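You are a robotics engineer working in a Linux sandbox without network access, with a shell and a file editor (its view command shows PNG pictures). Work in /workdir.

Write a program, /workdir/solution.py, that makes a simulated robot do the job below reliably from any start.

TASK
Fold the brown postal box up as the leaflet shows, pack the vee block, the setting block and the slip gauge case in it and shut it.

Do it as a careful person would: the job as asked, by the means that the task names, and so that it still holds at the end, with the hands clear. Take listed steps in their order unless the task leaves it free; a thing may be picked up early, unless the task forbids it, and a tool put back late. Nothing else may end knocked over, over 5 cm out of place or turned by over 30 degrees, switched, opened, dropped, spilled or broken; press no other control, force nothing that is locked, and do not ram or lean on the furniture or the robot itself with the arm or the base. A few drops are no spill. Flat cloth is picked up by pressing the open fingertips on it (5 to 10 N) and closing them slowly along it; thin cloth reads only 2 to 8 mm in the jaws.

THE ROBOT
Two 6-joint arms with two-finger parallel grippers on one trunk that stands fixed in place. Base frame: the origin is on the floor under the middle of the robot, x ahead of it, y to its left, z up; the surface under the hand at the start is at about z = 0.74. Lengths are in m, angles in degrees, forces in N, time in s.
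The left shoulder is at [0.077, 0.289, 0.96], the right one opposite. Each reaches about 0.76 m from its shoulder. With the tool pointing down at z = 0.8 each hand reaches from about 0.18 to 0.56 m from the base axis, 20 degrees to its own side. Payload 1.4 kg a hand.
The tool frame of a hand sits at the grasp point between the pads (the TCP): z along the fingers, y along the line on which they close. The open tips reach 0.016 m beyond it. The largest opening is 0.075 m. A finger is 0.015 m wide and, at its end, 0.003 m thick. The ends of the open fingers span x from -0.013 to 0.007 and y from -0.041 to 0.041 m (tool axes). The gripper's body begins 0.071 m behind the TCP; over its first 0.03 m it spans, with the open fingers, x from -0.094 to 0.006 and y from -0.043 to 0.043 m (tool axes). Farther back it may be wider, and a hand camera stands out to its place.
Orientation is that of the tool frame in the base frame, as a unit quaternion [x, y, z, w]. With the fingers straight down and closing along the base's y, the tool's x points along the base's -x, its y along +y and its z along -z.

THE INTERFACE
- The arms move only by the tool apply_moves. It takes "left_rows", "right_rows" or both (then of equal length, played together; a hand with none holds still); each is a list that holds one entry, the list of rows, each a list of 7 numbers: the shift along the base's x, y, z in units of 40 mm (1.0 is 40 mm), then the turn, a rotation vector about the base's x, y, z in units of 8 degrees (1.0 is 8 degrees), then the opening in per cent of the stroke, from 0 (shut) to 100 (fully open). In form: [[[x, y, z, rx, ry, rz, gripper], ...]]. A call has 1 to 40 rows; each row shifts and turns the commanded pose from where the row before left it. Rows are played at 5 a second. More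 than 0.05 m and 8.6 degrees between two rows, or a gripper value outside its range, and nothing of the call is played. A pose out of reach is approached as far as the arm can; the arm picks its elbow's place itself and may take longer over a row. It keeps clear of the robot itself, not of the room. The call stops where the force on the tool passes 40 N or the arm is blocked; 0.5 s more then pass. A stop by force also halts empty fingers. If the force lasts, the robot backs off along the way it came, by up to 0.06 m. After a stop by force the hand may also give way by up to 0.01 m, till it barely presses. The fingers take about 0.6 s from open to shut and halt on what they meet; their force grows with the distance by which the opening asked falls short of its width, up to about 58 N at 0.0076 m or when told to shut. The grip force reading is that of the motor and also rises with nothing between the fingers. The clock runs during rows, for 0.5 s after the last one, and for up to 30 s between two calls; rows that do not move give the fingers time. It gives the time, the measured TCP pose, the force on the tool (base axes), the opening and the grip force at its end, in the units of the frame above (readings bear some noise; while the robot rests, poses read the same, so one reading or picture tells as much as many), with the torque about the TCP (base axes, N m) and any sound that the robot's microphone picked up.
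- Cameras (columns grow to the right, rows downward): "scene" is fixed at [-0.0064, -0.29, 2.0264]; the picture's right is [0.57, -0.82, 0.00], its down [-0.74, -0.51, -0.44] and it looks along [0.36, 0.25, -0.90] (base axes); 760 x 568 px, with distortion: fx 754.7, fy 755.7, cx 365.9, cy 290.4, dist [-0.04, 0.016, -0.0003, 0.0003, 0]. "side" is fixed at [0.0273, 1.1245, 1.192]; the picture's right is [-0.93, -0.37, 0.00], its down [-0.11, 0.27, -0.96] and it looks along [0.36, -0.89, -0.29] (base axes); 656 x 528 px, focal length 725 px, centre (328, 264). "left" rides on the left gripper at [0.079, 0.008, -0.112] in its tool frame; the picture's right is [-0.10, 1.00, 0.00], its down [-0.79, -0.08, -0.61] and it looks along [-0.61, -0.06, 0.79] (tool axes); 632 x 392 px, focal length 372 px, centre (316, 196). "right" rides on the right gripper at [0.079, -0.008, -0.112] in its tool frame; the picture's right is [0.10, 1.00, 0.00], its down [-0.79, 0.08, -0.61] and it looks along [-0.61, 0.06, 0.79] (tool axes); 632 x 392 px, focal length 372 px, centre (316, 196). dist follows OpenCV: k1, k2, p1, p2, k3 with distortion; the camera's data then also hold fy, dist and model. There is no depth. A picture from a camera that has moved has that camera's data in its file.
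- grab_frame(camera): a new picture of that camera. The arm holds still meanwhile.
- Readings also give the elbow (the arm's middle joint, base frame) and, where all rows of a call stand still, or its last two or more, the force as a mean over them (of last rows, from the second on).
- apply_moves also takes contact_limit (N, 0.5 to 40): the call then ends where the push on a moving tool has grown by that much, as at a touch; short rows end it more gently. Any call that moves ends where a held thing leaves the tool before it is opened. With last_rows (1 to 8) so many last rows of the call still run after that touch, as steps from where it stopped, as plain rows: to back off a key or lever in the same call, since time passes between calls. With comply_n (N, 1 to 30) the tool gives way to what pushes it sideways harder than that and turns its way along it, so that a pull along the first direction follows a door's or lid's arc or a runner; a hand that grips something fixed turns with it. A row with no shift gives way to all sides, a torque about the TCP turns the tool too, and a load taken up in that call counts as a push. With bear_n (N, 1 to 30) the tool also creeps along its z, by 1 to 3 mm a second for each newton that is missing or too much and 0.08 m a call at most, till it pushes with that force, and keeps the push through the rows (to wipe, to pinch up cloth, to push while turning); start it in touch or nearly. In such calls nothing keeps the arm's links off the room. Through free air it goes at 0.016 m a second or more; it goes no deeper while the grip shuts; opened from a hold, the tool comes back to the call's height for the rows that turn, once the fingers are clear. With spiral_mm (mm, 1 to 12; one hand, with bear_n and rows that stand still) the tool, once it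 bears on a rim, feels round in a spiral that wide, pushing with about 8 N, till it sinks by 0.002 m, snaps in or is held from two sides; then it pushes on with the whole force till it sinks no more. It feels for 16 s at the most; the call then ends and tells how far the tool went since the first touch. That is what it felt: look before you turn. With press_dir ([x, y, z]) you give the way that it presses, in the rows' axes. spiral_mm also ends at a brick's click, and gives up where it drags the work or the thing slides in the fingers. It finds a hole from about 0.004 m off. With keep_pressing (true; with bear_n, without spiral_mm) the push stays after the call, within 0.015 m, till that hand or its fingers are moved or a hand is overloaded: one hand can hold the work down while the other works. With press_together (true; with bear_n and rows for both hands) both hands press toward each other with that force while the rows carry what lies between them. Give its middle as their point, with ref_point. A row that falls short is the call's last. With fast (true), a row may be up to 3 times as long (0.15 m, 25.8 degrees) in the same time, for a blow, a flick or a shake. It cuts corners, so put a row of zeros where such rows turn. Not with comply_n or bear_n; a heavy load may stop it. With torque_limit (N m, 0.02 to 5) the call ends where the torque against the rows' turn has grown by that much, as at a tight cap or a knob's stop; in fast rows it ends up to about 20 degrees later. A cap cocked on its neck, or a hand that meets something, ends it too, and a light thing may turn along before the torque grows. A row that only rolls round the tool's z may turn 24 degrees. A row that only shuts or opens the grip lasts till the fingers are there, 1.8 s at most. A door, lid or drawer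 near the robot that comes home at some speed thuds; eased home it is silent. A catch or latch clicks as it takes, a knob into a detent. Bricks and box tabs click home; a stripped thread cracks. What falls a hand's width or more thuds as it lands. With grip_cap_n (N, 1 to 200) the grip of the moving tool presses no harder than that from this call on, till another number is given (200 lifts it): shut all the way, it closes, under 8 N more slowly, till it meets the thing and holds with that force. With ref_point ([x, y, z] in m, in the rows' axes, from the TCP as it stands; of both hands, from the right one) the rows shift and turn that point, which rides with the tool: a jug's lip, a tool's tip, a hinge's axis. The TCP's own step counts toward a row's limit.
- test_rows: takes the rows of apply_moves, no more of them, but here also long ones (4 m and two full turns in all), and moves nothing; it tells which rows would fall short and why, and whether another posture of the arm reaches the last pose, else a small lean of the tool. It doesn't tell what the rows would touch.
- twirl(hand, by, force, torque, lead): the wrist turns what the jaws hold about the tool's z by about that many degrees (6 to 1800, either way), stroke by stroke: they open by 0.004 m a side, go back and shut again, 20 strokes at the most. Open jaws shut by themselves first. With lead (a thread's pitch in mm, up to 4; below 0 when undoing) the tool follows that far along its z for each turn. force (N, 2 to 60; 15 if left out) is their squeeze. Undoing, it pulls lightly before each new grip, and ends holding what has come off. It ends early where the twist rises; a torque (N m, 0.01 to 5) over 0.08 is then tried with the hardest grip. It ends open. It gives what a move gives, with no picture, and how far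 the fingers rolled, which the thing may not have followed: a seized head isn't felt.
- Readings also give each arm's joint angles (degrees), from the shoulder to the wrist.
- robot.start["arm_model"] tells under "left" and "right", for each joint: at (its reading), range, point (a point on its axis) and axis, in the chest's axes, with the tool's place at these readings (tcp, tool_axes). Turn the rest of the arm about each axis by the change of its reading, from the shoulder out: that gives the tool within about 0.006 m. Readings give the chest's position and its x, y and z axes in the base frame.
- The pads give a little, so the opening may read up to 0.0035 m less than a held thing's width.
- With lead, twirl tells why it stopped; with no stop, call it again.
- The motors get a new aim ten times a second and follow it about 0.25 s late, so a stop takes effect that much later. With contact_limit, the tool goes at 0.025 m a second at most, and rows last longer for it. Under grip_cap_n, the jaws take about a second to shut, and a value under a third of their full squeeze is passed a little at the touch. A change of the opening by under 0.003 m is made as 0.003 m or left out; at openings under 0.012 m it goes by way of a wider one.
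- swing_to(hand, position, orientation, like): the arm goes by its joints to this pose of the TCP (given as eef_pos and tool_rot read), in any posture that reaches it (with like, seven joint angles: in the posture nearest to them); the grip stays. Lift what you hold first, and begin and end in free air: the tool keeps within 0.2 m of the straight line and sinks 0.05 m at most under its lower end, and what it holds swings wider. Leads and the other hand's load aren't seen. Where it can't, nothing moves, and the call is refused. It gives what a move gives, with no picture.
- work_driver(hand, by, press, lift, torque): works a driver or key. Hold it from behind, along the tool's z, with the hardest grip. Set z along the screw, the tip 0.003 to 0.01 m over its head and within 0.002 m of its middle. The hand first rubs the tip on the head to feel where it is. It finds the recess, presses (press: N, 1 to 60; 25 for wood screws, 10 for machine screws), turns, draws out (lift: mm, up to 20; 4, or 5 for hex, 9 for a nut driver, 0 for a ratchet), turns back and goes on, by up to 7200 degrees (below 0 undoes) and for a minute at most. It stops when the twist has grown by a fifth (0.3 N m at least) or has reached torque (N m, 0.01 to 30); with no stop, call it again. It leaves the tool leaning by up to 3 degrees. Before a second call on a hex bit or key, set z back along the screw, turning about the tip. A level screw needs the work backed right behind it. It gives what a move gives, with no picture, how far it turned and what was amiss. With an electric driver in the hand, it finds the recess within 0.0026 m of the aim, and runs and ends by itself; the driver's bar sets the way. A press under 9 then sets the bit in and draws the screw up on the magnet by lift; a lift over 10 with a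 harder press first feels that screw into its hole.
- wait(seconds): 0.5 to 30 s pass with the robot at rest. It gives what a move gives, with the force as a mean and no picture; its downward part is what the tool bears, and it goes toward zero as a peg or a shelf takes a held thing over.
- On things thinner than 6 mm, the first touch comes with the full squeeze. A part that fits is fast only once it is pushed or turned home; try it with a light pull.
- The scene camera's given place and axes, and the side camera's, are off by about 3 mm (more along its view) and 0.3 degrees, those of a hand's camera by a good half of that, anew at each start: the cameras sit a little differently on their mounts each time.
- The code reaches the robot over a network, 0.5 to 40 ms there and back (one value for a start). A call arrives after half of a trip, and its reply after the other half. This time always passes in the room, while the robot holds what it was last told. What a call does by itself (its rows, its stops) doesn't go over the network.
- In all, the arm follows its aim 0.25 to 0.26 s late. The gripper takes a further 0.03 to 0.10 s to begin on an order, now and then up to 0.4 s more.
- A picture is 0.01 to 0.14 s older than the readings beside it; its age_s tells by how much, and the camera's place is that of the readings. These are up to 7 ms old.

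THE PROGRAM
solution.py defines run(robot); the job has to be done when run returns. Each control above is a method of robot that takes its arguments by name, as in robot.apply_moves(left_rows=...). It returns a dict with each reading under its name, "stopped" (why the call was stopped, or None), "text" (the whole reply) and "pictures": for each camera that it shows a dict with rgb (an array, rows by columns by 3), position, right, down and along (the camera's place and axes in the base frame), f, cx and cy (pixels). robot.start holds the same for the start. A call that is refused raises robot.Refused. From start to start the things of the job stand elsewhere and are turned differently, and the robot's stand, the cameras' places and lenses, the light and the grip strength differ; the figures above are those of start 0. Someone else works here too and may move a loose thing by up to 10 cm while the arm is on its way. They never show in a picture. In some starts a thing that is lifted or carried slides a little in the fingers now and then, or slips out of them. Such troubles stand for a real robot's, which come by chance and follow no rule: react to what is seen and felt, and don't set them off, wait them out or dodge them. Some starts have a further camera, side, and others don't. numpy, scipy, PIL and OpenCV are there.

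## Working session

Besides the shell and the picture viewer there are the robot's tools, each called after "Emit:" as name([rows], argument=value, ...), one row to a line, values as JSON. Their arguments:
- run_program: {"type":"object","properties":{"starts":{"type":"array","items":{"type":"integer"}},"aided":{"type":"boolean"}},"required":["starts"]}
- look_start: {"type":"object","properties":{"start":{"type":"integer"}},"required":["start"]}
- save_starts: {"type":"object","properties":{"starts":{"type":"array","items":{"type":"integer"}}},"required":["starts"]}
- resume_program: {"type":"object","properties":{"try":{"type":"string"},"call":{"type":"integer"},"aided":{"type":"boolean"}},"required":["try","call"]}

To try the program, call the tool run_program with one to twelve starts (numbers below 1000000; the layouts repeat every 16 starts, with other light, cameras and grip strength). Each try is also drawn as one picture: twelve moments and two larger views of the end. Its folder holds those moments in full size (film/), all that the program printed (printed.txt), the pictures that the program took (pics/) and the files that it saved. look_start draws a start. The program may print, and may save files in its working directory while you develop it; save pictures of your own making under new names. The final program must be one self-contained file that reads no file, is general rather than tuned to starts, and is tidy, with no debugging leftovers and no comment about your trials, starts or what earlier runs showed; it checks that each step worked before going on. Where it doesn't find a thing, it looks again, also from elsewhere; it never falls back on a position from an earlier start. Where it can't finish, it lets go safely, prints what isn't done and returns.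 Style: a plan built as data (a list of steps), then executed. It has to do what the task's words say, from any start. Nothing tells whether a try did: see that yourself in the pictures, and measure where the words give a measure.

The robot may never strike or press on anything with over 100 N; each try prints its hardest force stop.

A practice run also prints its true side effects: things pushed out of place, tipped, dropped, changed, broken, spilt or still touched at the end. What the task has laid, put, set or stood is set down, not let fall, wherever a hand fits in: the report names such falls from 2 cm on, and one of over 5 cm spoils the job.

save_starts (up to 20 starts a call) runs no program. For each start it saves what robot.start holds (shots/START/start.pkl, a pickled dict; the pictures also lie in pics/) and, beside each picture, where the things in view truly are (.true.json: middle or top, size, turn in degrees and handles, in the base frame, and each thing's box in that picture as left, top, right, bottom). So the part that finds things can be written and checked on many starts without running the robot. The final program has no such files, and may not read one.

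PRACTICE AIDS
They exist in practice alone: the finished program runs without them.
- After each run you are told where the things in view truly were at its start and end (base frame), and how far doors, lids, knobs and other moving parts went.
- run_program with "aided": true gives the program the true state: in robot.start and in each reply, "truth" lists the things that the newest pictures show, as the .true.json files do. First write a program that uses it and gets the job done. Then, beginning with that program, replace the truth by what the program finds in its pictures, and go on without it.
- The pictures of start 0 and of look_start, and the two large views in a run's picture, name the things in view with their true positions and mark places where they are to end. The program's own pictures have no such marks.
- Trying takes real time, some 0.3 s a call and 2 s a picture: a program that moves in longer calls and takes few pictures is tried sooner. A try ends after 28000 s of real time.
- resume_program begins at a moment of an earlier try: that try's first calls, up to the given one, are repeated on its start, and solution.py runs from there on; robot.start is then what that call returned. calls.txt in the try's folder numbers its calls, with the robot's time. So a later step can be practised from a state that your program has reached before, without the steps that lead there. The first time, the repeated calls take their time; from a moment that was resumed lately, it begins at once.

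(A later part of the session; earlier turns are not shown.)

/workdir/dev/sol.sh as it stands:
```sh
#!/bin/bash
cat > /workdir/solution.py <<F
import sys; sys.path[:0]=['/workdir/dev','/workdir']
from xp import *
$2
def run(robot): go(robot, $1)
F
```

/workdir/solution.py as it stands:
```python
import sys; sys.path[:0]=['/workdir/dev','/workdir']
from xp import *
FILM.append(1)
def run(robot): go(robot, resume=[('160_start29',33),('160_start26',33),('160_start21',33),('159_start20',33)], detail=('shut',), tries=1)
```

```bash
cd /workdir && cat dev/moves.py
```

```text
from motion import *

FAR_LEANS = (10, 30, 45, 55, 62)


def hand_axes(fingers, camera_side):
    z = unit(fingers)
    x = unit(np.array(camera_side, float) - z * (z @ camera_side))
    return np.c_[x, cross_matrix(z) @ x, z]


def pose(tip, R, opening, finger=0, **how):
    """A key from lengths in mm; with `finger` (+1 or -1 along the tool's y) the place is that finger's tip."""
    return Key((np.array(tip, float) - R[:, 1] * finger * opening / 2) / 1000, R, opening / 1000, **how)


def on_panel(name, angles, out, along=0.0, above=0.0):
    """A point (mm) given from the middle of a panel's crease, and the panel's axes: out, along, above."""
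    middle, way = HINGES[name]
    R, t = panel_frame(name, angles)
    axes = R @ np.c_[cross_matrix(UP) @ way, way, UP]
    return (R @ middle + t) * 1000 + axes @ [out, along, above], axes


def pinch(name, angles, out, along, slant, camera, opening, above=0.0, roll=0.0, **how):
    """The fingers on both faces of a panel, pointing at its crease but for the slant."""
    tip, axes = on_panel(name, angles, out, along, above)
    c, s = math.cos(rad(slant)), math.sin(rad(slant))
    R = about(axes[:, 1], roll) @ hand_axes(axes @ [-c, s, 0], axes @ [s, c, 0] * camera)
    return pose(tip, R, opening, **how)


def variants(way, **choices):
    return [way(**dict(zip(choices, values))) for values in product(*choices.values())]


def pins(us, vs, best, force):
    """Press the blank onto the table with the shut fingers, near the line along which it will be pushed."""
    def way(spot, lean, yaw):
        down = pose((*spot, 3), spin(rad([*lean, 0])) @ Rz(yaw) @ DOWN, 0, push=-force * UP)
        return 0.2 * np.hypot(*lean) + 0.08 * math.dist(spot, best), [down.but(shift=50 * UP), down.but(shift=4 * UP), down]
    return variants(way, spot=product(us, vs), lean=product((-22, 0, 22), repeat=2), yaw=range(0, 360, 45))


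def flicks(name, length, places, leans, now, stages):
    """Push on a panel's edge, towards its crease, and carry it up by friction through stages of
    (angles, distance from the crease, force inwards, force down)."""
    out, along = on_panel(name, {}, 0)[1].T[:2]
    force, height = stages[0][2], on_panel(name, now, length)[0][2]
    under = min(height - 3, 10) if height > 8 else 1.5
    stages = [stage for stage in stages[:-3] if on_panel(name, stage[0], length)[0][2] > height + 5] + stages[-3:]

    def way(place, tilt, camera, lean):
        R = about(out, tilt) @ about(np.cross(UP, out), lean) @ hand_axes(-UP, camera * along)

        def at(angles, s, inward, down=-1.0, above=-under, **how):
            return pose(on_panel(name, angles, s, place, above)[0], R, 60, np.sign(R[:, 1] @ out), push=-inward * out - down * UP, **how)
        if height > 8:
            meet = [at(now, length, 0, 0, pace=0.6), at(now, length, 0.6 * force, 0.25 * force, pace=0.6)]
            near = meet[0].but(shift=12 * out)
        else:
            near, *meet = (at({}, length + 8, 0, 2, pace=0.5), at({}, length, force, 3, pace=0.6, pause=2), at({}, length, 3, 9, pause=2),
                           at({}, length, force, 3, note='feel'), at({}, length, force, 0))
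        clear = at(*stages[-3][:2], 0, 0, -22)
        return 0.4 * abs(tilt) + 0.3 * abs(lean - leans[0]) + 0.05 * abs(place), [
            near.but(shift=45 * UP), near.but(shift=8 * UP, note='settle'), near, *meet,
            *[at(*stage, pace=0.6) for stage in stages[:-1]], at(*stages[-1], above=-1.5, pause=4), clear, clear.but(shift=35 * UP)]
    return variants(way, place=places, tilt=(-20, -12, -6, 0, 6, 12, 20), camera=(-1, 1), lean=leans)


def lifts(ear, angles):
    length, place = 49 if 'front' in ear else 47.2, -4 * np.sign(HINGES[ear][0][0] * HINGES[ear][1][0])
    return flicks(ear, length, [place], (4.5, 2, 8), angles, [({ear: a}, length - inset, *push) for a, inset, *push in (
        (13, 0, 6.5), (26, 0, 5.5, 1), (42, 1, 4, 2.5), (60, 5, 2.4, 1.5), (80, 11, 1.7, 0), (112, 13, 1.4, 0))])


def wall(front, top, inner):
    return {'front': front, 'top': top, 'inner': inner}


def raises(angles):
    return flicks('inner', 35.6, (-12, 0, 12), (16, 10), angles, [(wall(front, bend, bend), out, force) for front, bend, out, force in (
        (18, 6, 35.6, 5), (35, 10, 35.6, 4.5), (52, 10, 33, 3.5), (72, 10, 28, 3.5), (90, 10, 22, 3.5))])


def ajar(angle):
    """The back and the lid when the lid has come up that far from flat."""
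    back = min(0.58 * angle, 90)
    return {'back': back, 'lid': angle - back}


def hoists(angles):
    return flicks('flap', 30.2, (-40, 0, 40), (20, 12), angles, [({'back': back, 'lid': lid}, out, force) for back, lid, out, force in (
        (16, 10, 30, 2), (26, 24, 26, 2), (36, 34, 20, 1.5), (50, 42, 15, 1.3), (70, 48, 12, 1.3))])


def hauls(ear, angles):
    """Stand a side up by its lifted ear, and turn the ear back so that it won't prop the side."""
    side = PANELS[ear][0]
    outward = np.sign(HINGES[ear][0][0] * HINGES[ear][1][0])
    first, (hinge, axis) = angles[side], HINGES[side]

    def way(start, end, camera, bend):
        def at(a, e, slant, torque=0.0, g=0, above=0, **how):
            key = pinch(ear, {ear: e, side: a}, 24, 5 * outward, -slant * outward, camera, g, above, **how)
            swing = np.cross(axis, key.tip - hinge)
            return key._replace(tip=key.tip + 0.008 * key.R[:, 2], push=torque * swing / (swing @ swing))
        off = np.clip(angles[ear] - bend, -30, 30)
        wide, last = at(first, bend, start, 0, 36 + 0.8 * abs(off), 0.4 * off).but(back=3), at(65, -5, end, 0, 36, pause=1)
        return 0.08 * abs(start - 30) + 0.08 * abs(end - 60) + 0.1 * abs(bend - 65), [
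            wide.but(back=45), wide, at(first, bend, start, 0, 24, pace=0.4), at(first, bend, start, pause=2, note='pinched'),
            at(first + 30, bend - 5, (2 * start + end) / 3, 0.16), at(first / 2 + 60, bend - 20, (start + 2 * end) / 3, 0.16),
            at(88, 10, end, 0.12), at(105, -50, end, 0.12, pause=3), at(65, -5, end), last, last.but(back=45)]
    return variants(way, start=(-10, 10, 30), end=(60, 75, 90, 105), camera=(-1, 1), bend=(60, 75))


def lifted(angles, by):
    """The creases when the lid has been pushed up by so many degrees."""
    back = min(angles['back'] + 0.58 * by, 90)
    return {**angles, 'back': back, 'lid': angles['back'] + angles['lid'] + by - back}


def lid_grasps(upper):
    """Slants and camera sides that keep the fingers' broad side off the lid."""
    if not upper:
        return list(product((-30, -15, 0, 15, 30), (-1, 1)))
    return [(-upper * slant, upper) for slant in (30, 45, 60, 75, 90)] + [(-upper * slant, -upper) for slant in (25, 40, 55)]


def rolls(name, angles):
    """Pinch a wing or the flap of the raised lid and roll it in."""
    now, upper = angles['back'] + angles['lid'], np.sign(HINGES[name][1][1])

    def way(along, grasp, early, lifts, top):
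        at = lambda by, a, g=0, **how: pinch(name, {**lifted(angles, by), name: a}, 17, along, *grasp, g, squeeze=45, **how)
        (first, last), start, rest = lifts, angles[name] + early, 0.5 * top
        grip = at(first, start, pause=2, note='pinched')

        def behind(by, gap, opening, **how):
            tip, axes = on_panel(name, lifted(angles, by), 17, along, -gap - early / 5)
            return pose(tip, grip.R, opening, -np.sign(grip.R[:, 1] @ axes[:, 2]), **how)
        wide, free = behind(0, 15, 60), at(max(last, 20 - now) if last < 0 else 0.6 * last, rest, 30, pause=1)._replace(R=at(last, rest).R)
        return 0.1 * early + 0.2 * (140 - top) + 0.05 * abs(first - 15), [
            wide.but(back=45), wide, behind(first, 2, 40), behind(first, 2, 16, pace=0.3), grip,
            *[at(*both) for both in np.linspace((first, start), (last, top), 5)[1:-1]],
            at(last, top, pause=4), at(last, (top + rest) / 2), at(last, rest), at(last, rest, 20), free, free.but(back=45)]
    if name == 'flap':
        return variants(way, along=(-30, 0, 30), grasp=lid_grasps(upper), early=(20, 35),
                        lifts=[(6, -34), (6, -17)], top=np.r_[131, 139] - 0.15 * now)
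    return variants(way, along=[38 * upper], grasp=lid_grasps(upper), early=(15, 30, 45), lifts=[(by, by) for by in (8, 20, 35)], top=(120, 140))


def presses(angles):
    """Press on the top of the front wall with the shut fingers."""
    def way(place, across, along, yaw):
        on = pose((place, -66.5, 43), Ry(along) @ Rx(across) @ Rz(yaw) @ DOWN, 0)
        return 0.5 * abs(across) + 0.2 * abs(along) + 0.05 * abs(place), [
            on.but(shift=45 * UP), on.but(shift=6 * UP, note='settle'), on, on.but(push=-7 * UP, pause=1, note='borne'),
            on.but(push=-27 * UP, pause=3), on, on.but(shift=45 * UP)]
    return variants(way, place=(-30, 0, 30), across=(-12, 0, 12), along=(-15, 0, 15), yaw=(90, 270))


def levels(angles):
    """Press the tray back down when the box has come to rest on its lid."""
    def way(lean, yaw):
        keys = [pose(1000 * put(bend('back', -share * angles['back']), on_blank((0, 25))) + 4 * UP, Rx(-lean) @ Rz(yaw) @ DOWN, 0, pace=0.4)
                for share in (1.3, 0.8, 0.4, 0.1)]
        return 0.2 * abs(lean - 30), [keys[0].but(back=50), *keys, keys[-1].but(back=70)]
    return variants(way, lean=(20, 30, 40), yaw=range(0, 360, 45))


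def crimps(ear, angles):
    """Sweep an ear round with one finger while the other keeps outside the side, then squeeze the two flat together."""
    hinge, axes = on_panel(ear, {PANELS[ear][0]: 90}, 0)
    out, inward = axes[:, 0], axes[:, 2]
    now = rad(angles[ear])

    def way(lean, tilt):
        R = about(out, lean) @ about(np.cross(UP, out), tilt) @ hand_axes(-UP, -out)

        def at(beyond, within, opening, push=(0, 0), **how):
            return pose(hinge - 5 * UP + beyond * out + within * inward, R, opening, np.sign(R[:, 1] @ inward),
                        push=push[0] * out + push[1] * inward, squeeze=8, **how)
        far = 36 + 0.4 * max(-tilt, 0)
        first = at(far, min(47 * math.sin(now) - 22, 0), 14)
        free, last = at(20, 20, 34, pause=1), at(-30, -24, 0).but(shift=6 * UP)
        return 0.3 * abs(lean) + 0.2 * abs(tilt), [
            first.but(back=50), first, at(far, 0, 14, (0, 1)), at(far - 8, 16, 30, (-1, 1)), at(far / 2 - 10, 26, 42, (-1.5, 0)),
            at(-18, 22, 36, (-1.5, -1), pace=0.7), at(-24, 12, 18, (-1, 0), pace=0.4), at(-24, 5, 0, (-1, 0), pause=5),
            at(-24, 18, 30, pace=0.5), at(0, 24, 38), free, free.but(back=32), last.but(back=26), last,
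            last.but(shift=17.5 * inward, push=3.5 * inward, pause=2), last, last.but(back=45)]
    return variants(way, lean=(-12, 0, 12), tilt=(-30, -15, 0, 15, 30))


def strokes(angles, stages, leanings, ending):
    """Lead the inner wall with one finger, while the other keeps outside the front, through stages of (front, top, inner,
    the first's distance from the crease, share of the lean, the other's distance from the front, force inwards, force down)."""
    now = np.array([angles[name] for name in wall(0, 0, 0)])

    def way(tilt, camera, leaning):
        upright = Ry(tilt) @ hand_axes(-UP, (camera, 0, 0))

        def at(front, top, inner, out=stages[0][3], lean=1, slack=None, inward=0, down=0, above=-2, **how):
            tip, R = on_panel('inner', wall(front, top, inner), out, 0, above)[0], Rx(lean * leaning) @ upright
            foot, axes = on_panel('front', {'front': front}, 0, 0, -1.5)
            opening = 50 if slack is None else (tip - foot) @ axes[:, 2] / abs(R[:, 1] @ axes[:, 2]) + slack
            return pose(tip, R, opening, np.sign(R[1, 1]), push=np.array([0, inward, -down]), pace=0.5 if down < 8 else 0.22,
                        pause=1, squeeze=16, **how)
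        first = at(*now, note='settle', above=-18)
        return 0.3 * abs(tilt) + 0.3 * (leanings[0] - leaning), [
            first.but(back=40), first, at(*(now + stages[0][:3]) / 2), *[at(*stage) for stage in stages], *ending(at, upright)]
    return variants(way, tilt=(-24, -12, 0, 12, 24), camera=(-1, 1), leaning=leanings)


def bends(angles):
    """Stand the front up and bend its top over onto the ears."""
    def stage(creases, push):
        bent = 0, angles['top'], angles['inner']
        return *np.maximum(creases, bent), 25 - sum(bent) / 16, 1, None, push[0] * max(1 - sum(bent) / 60, 0.25), push[1]
    return strokes(angles, [stage(*both) for both in (
        ((70, 8, 5), (2, 0)), ((90, 16, 12), (5, 1)), ((90, 32, 19), (5, 3)), ((90, 45, 27), (2, 5.5)), ((88, 80, 20), (-1.5, 9)),
        ((88, 90, 25), (-2, 14)), ((88, 90, 25), (-2, 14)), ((80, 75, 10), (0, 2)))], (16, 8),
        lambda at, _: [at(60, 57, 2, above=-20), at(60, 57, 2, above=-20).but(back=40)])


def tucks(angles):
    """Catch the front between the fingers and stand it up, roll the inner wall down over the ears, and rock the shut
    fingers so that they drive its tabs into the slots."""
    rest, first = angles['top'] + angles['inner'], max(angles['front'] + 8, 64)

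    def stage(front, curl, out, lean, slack, inward, extra=0):
        strain = max(curl - rest, 8)
        top, dip = min(54 + 0.7 * strain, 90), rad(front + rest + strain - 180)
        spring = 6 * min(strain / 70, 1) * (math.cos(dip) + 0.3 * math.sin(dip))
        return front, top, rest + strain - top, out, lean, slack, inward, spring + extra

    def ending(at, R):
        first, low, rocked = (pose((0, -68.2 - lean / 8, 9), Rx(-lean) @ R, 0, squeeze=45) for lean in (6, -1, 21))
        rock = [rocked.but(push=-12 * UP, pace=0.5, pause=2), rocked.but(push=-6 * UP),
                rocked.but(push=-3 * UP, pause=1, squeeze=3), low.but(pause=1, squeeze=3)]
        return [first.but(12, push=-2.5 * UP, pace=0.4, squeeze=16), first.but(push=-2.5 * UP, pause=4, squeeze=16, note='doubled'),
                first.but(push=-2 * UP, pause=2), low.but(push=2 * UP, pause=4), low.but(pause=2, squeeze=3), low.but(pause=3), *rock,
                low.but(pause=3, note='pinched'), *rock, low.but(30, pause=2), low.but(30, back=58)]
    return strokes(angles, [
        stage(first, 180 - first, 27, 1, 16, 0.5), stage(first, 180 - first, 27, 1, 1, 2), stage(77, 118, 22, 0.7, 0, 3),
        stage(87, 122, 21, 0.35, 0, 3), stage(89, 135, 22, 0.15, 1, 1), stage(90, 146, 25, 0.1, 2, -1),
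        stage(90, 154, 27, 0, 3.5, -1, 1)], (36, 30, 24), ending)


def steers(angles, handles, frames, down):
    """Pinch the box by a standing side or ear and take it through frames, bearing down on it."""
    def way(name, along, slant, camera, steep):
        place = along if 'side' in name else 5 * np.sign(HINGES[name][0][0] * HINGES[name][1][0])

        def at(opening, **how):
            return pinch(name, {**angles, name: 93 if angles[name] > 74 else angles[name] + steep}, 18 if 'side' in name else 24, place, slant, camera,
                         opening, squeeze=45 if down else 30, **how)
        wide, last = at(35 + 1.2 * steep), at(30, pause=1).within(frames[-1])
        return 0.1 * abs(slant) + 0.1 * steep, [
            wide.but(back=45), wide, at(0, pause=2, note='pinched'),
            *[at(0).within(frame)._replace(push=-down * UP) for frame in frames], at(0, pause=1).within(frames[-1]), last, last.but(back=45)]
    return variants(way, name=handles, along=(-35, 0, 35), slant=range(-45, 46, 15), camera=(-1, 1), steep=(5, 20))


def squares(side, angles):
    return steers(angles, [side], [(np.eye(3), np.zeros(3))], 0)


def slides(angles, handles, now, goal):
    """Slide the box from one (x, y, yaw) to another."""
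    return steers(angles, handles, [relative(frame_at(*place), frame_at(*now)) for place in np.linspace(now, goal, 5)[1:]], 0)


def rocks(crease, by, angles):
    """Rock the tray over a crease and back, so that the table bends up the panel beyond it."""
    return steers(angles, ['side-', 'side+'], [bend(crease, -by * s) for s in (0.25, 0.5, 0.75, 1, 1, 1, 0.75, 0.5, 0.25, 0)], 5)


def rakes(name, length, anchor, top, angles):
    """Press one finger on the card inside a standing panel, and with the other bend the panel over to `top` degrees."""
    out, along = on_panel(name, {}, 0)[1].T[:2]
    raised = [{key: s * angles[key] for key in ('back', 'lid')} for s in ((1, 0.6, 0.3, 0) if 'wing' in name else (0,))]
    hold, first = min(length - 4, 0.6 * anchor), min(anchor, 60 - length * math.cos(rad(angles[name])))

    def way(place, tilt, camera):
        def at(lean, opening, down=0, inward=0, state={}, above=1.5, anchor=anchor, **how):
            R = about(out, tilt) @ about(np.cross(UP, out), -lean) @ hand_axes(-UP, camera * along)
            tip = on_panel(name, state, -anchor, place, 1.5)[0] + (above - 1.5) * UP
            return pose(tip, R, opening, -np.sign(R[:, 1] @ out), push=-down * UP - inward * out, squeeze=22, **how)

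        def over(angle, **how):
            span = anchor + hold * np.exp(1j * rad(angle))
            return at(deg(np.angle(span)), abs(span), np.interp(angle, (125, 150, 175), (13, 21, 26)), np.interp(angle, (120, 170), (0, 5)), **how)
        near = [at(3, 75, state=state, above=7, anchor=first) for state in raised]
        clear = [at(18, 75, state=state, above=8) for state in raised[::-1]]
        return 0.3 * abs(tilt) + 0.05 * abs(place), [
            near[0].but(shift=45 * UP), *near, near[-1].but(note='settle'), at(3, 75, above=6), at(3, 75, above=0), at(3, 75, 16, -2.5),
            at(3, anchor + 0.25 * length, 16, -1.5, pace=0.25, pause=2), at(18, 0.95 * anchor + 0.4 * length, 15, -1.5, pace=0.6),
            over(95, pace=0.5), over(120, pace=0.2), *[over(angle, pace=0.4, pause=1) for angle in range(135, top, 15)], over(top, pause=8),
            over(top - 20), at(26, 70, 14, -2, pace=0.3, pause=2), at(18, 75, 14, -2.5), *clear, clear[-1].but(shift=45 * UP)]
    return variants(way, place=(-20, 0, 20), tilt=(-24, -12, 0, 12, 24), camera=(-1, 1))


def over(item, R):
    """A pose near one with these axes from which the camera sees an item steeply and whole."""
    excess = max(deg(math.asin(-R[2, 0])) - 20, 0)
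    R = about(R[:, 1], excess) @ R
    return pose(item.size[2] / 2 * UP, R, 75).but(back=75 + 3 * excess, shift=(15 + 3 * excess) * R[:, 0] + (10 + excess / 2) * UP)


def hands_over(item, lying, goal, rise, skews=(0,)):
    """Take an item that lies at one frame and set it down at another, `rise` mm above the table on the way.
    Jaws that close askew turn it square."""
    def way(camera, lean, turn, quarter, skew):
        R = Ry(camera * lean) @ hand_axes(-UP, (camera, 0, 0))
        low = pose((8 * R[0, 2], 0, 4 + 6 * abs(R[0, 2])), R, 0, squeeze=50)
        start, end = (lying[0] @ Rz(quarter + skew), lying[1]), (goal[0] @ Rz(turn), goal[1])
        swing, loose = unspin(end[0] @ start[0].T), min(item.size[0], item.size[1] + 3) + 7
        gate = end[1] + unit(start[1] - end[1]) * min(0.16, 0.8 * math.dist(start[1], end[1]))
        if end[1][2] > CARD / 2 and gate[1] > 0.07:
            gate = np.array([math.copysign(0.16, gate[0]), 0.07, 0])

        def high(share, place, **how):
            return low.but(shift=rise * UP, push=item.weight * UP, **how).within((spin(share * swing) @ start[0], place * [1, 1, 0]))
        above, beside = [loose + 3] * 2 if lying[1][2] > CARD / 2 else [75, 75 if skew else loose + 16]
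        take = [over(item, R), low.but(above, shift=28 * UP, note='settle'), low.but(beside), low.but(pause=4, note='gripped')]
        leave = [low.but(push=-2 * UP, pace=0.5, pause=1, note='set_down'), low.but(loose, pause=3), low.but(loose, shift=80 * UP)]
        return 0.15 * abs(lean - 5) + 0.3 * abs(skew) + quarter / 30, [
            *[key.within(start) for key in take], high(0, start[1], note='trim'), high(0.5, (start[1] + gate) / 2),
            high(1, gate, note='trim'), high(1, end[1], note='trim'), *[key.within(end) for key in leave]]
    return variants(way, camera=(-1, 1), lean=range(-25, 46, 5 if len(skews) == 1 else 10), turn=(0, 180),
                    quarter=range(0, 180, round(deg(item.period()))), skew=skews)


def packs(item, start):
    return hands_over(item, start, (np.eye(3), item.slot()), 48)


def nudges(item, start, turn, stroke, bearing):
    """Push an item along the table with the shut fingers; the push and the arm's bearing are turned so far from its length."""
    frame, face = (start[0] @ Rz(turn), start[1]), np.abs(Rz(turn)[:2, 0]) @ item.size[:2] / 2

    def way(heading, lean, roll):
        R = Rz(bearing - turn + heading) @ Ry(-lean) @ Rz(roll) @ DOWN
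        balls = 1000 * ((FINGER_BALLS[:, :3] * [1, np.sign(R[0, 1]), 1] - TIP * UP) @ R.T + FINGER_BALLS[:, 3:] * [1, 0, -1])
        lead = max(map(tuple, balls[balls[:, 2] < item.size[2] - 10]))
        on = pose((-face - lead[0], 3 * R[1, 2] - lead[1], 11), R, 0)
        drag = item.weight * (np.array([0.4, 0, 0]) + np.array([0.7, 0, -2.2]) * max(-R[0, 2], 0))
        return 0.1 * lean + 0.1 * lead[0], [key.within(frame) for key in (
            over(item, R), on.but(shift=(-9, 0, 35)), on.but(shift=(-10, 0, 10), note='settle'), on.but(shift=(-10, 0, 0)), on.but(pace=0.3),
            *[on.but(shift=(by, 0, 0), push=drag, pace=0.6, pause=1) for by in (4, stroke)],
            on.but(shift=(stroke - 8, 0, 4)), on.but(back=30, shift=(stroke - 8, 0, 45)))]
    return variants(way, heading=range(-32, 33, 8), lean=FAR_LEANS, roll=range(0, 360, 90))


def draws(shift, spot=(0, 30, 3), force=6, weight=1.5, headings=range(0, 360, 20), leans=(0, 20, 40)):
    """Press on a thing, by default the blank, with the shut fingers and draw it along the table."""
    pull = 0.44 * (force + weight) * unit(shift) - force * UP

    def way(heading, lean, roll):
        on = pose(spot, Rz(heading) @ Ry(-lean) @ Rz(roll) @ DOWN, 0)
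        return 0.1 * lean, [
            on.but(shift=60 * UP), on.but(shift=8 * UP, note='settle'), on.but(shift=-2 * UP, pace=0.3), on.but(push=-force * UP),
            on.but(push=pull), on.but(shift=shift, push=pull, pace=0.6, pause=3), on.but(shift=shift, push=-force * UP),
            on.but(shift=shift), on.but(shift=shift + 60 * UP)]
    return variants(way, heading=headings, lean=leans, roll=range(0, 360, 90))


def drags(item, start, shift):
    """Draw an item by its top; the frame at the start has its x along the arm."""
    return [(cost, [key.within(start) for key in (over(item, keys[0].R), *keys)])
            for cost, keys in draws(shift, (-7, 0, item.size[2] + 3), 8, item.weight, range(-16, 17, 8), FAR_LEANS)]


def shuts(angles):
    """Stroke the lid over so that the back wall leads, nip the flap in with the other finger, and press the lid home."""
    back, lid = angles['back'], angles['lid']
    stages = [(85, 5, 120), (90, 15, 118), (90, 30, 115), (90, 45, 112, 0.8), (90, 58, 110, 0.6)] if lid < 30 else [
        (back + 8, lid + 2, 62), (75, max(lid, 56), 64), (88, 60, 76, 0.8), (90, 64, 92, 0.6)]

    def way(camera, tilt, leaning, place):
        def at(spot, lean, opening=0, push=(0, 0), **how):
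            R = Rx(-lean) @ Ry(tilt) @ hand_axes(-UP, (camera, 0, 0))
            return pose((place, *spot[-2:]), R, opening, np.sign(R[1, 1]), push=np.array([0.0, *push]), squeeze=10, **how)

        def behind(back, lid, out, share=1.0, gap=4, **how):
            return at(on_panel('lid', {'back': back, 'lid': lid}, out, 0, -gap)[0], share * leaning, **how)

        def hook(back, gap, **how):
            key = behind(back, lid, 135, 0.8, 1.5, **how)
            return key._replace(tip=key.tip + 0.024 * key.R[:, 2] + [0, gap / 1000, 0])
        first, *rise = [behind(back, lid, stages[0][2], gap=25)] if back + lid > 75 else [
            hook(back, 22), *[hook(angle, 0, push=(-1, 0)) for angle in np.linspace(back, 80 - lid, 4)]]
        return 0.3 * abs(tilt) + 0.2 * (40 - leaning) + 0.05 * abs(place), [
            first.but(back=40), first, *rise, *[behind(*stage, pace=0.6) for stage in stages], at((-10, 81), 14, 0, (-0.5, -1)),
            at((-10, 81), 12, 66, (-0.5, -1), pause=2), at((-10, 81), -6, 66, (0, -1), pace=0.5, pause=1),
            at((-10, 81), -11, 56, (1, -1), pace=0.3), at((-10, 81), -17, 46, (1.5, -1), pace=0.3, pause=2),
            at((-13, 68), -25, 41, (1.5, -1.5), pace=0.3), at((-17, 55), -26, 41, (1.5, -2), pace=0.4, pause=2),
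            at((-22, 50), -14, 44, (1, -2), pace=0.5), at((-24, 51), 12, 48, (0, -2), pause=1),
            at((-24, 43), 10, 48, (0, -3.5), pace=0.5, pause=2), at((-24, 60), 10, 48), at((0, 140), 10, 48)]
    return variants(way, camera=(-1, 1), tilt=(-24, -12, 0, 12, 24), leaning=(30, 40), place=(-30, 0, 30))


def gazes(target, distance, roll):
    """Point a hand's camera at a place (base frame), with the hand rolled about that far."""
    def way(pitch, yaw, extra):
        R = Rz(yaw) @ Ry(-pitch) @ Rz(roll + extra) @ DOWN
        tip = target - R @ (np.array([-0.35, 0, 0.93]) * distance + [0.079, 0, -0.112 - TIP])
        return 0.1 * (abs(pitch - 10) + abs(extra)), [Key(tip, R, STROKE)]
    return variants(way, pitch=range(-10, 61, 10), yaw=range(-45, 46, 15), extra=(-20, 0, 20))
```

```bash
cd /workdir && dev/sol.sh "" && cat solution.py && df -h /workdir | tail -1 && du -sh runs && pgrep -af python | head
```

```text
import sys; sys.path[:0]=['/workdir/dev','/workdir']
from xp import *

def run(robot): go(robot, )
/dev/vda        252G   15G   67G  18% /
13G	runs
```

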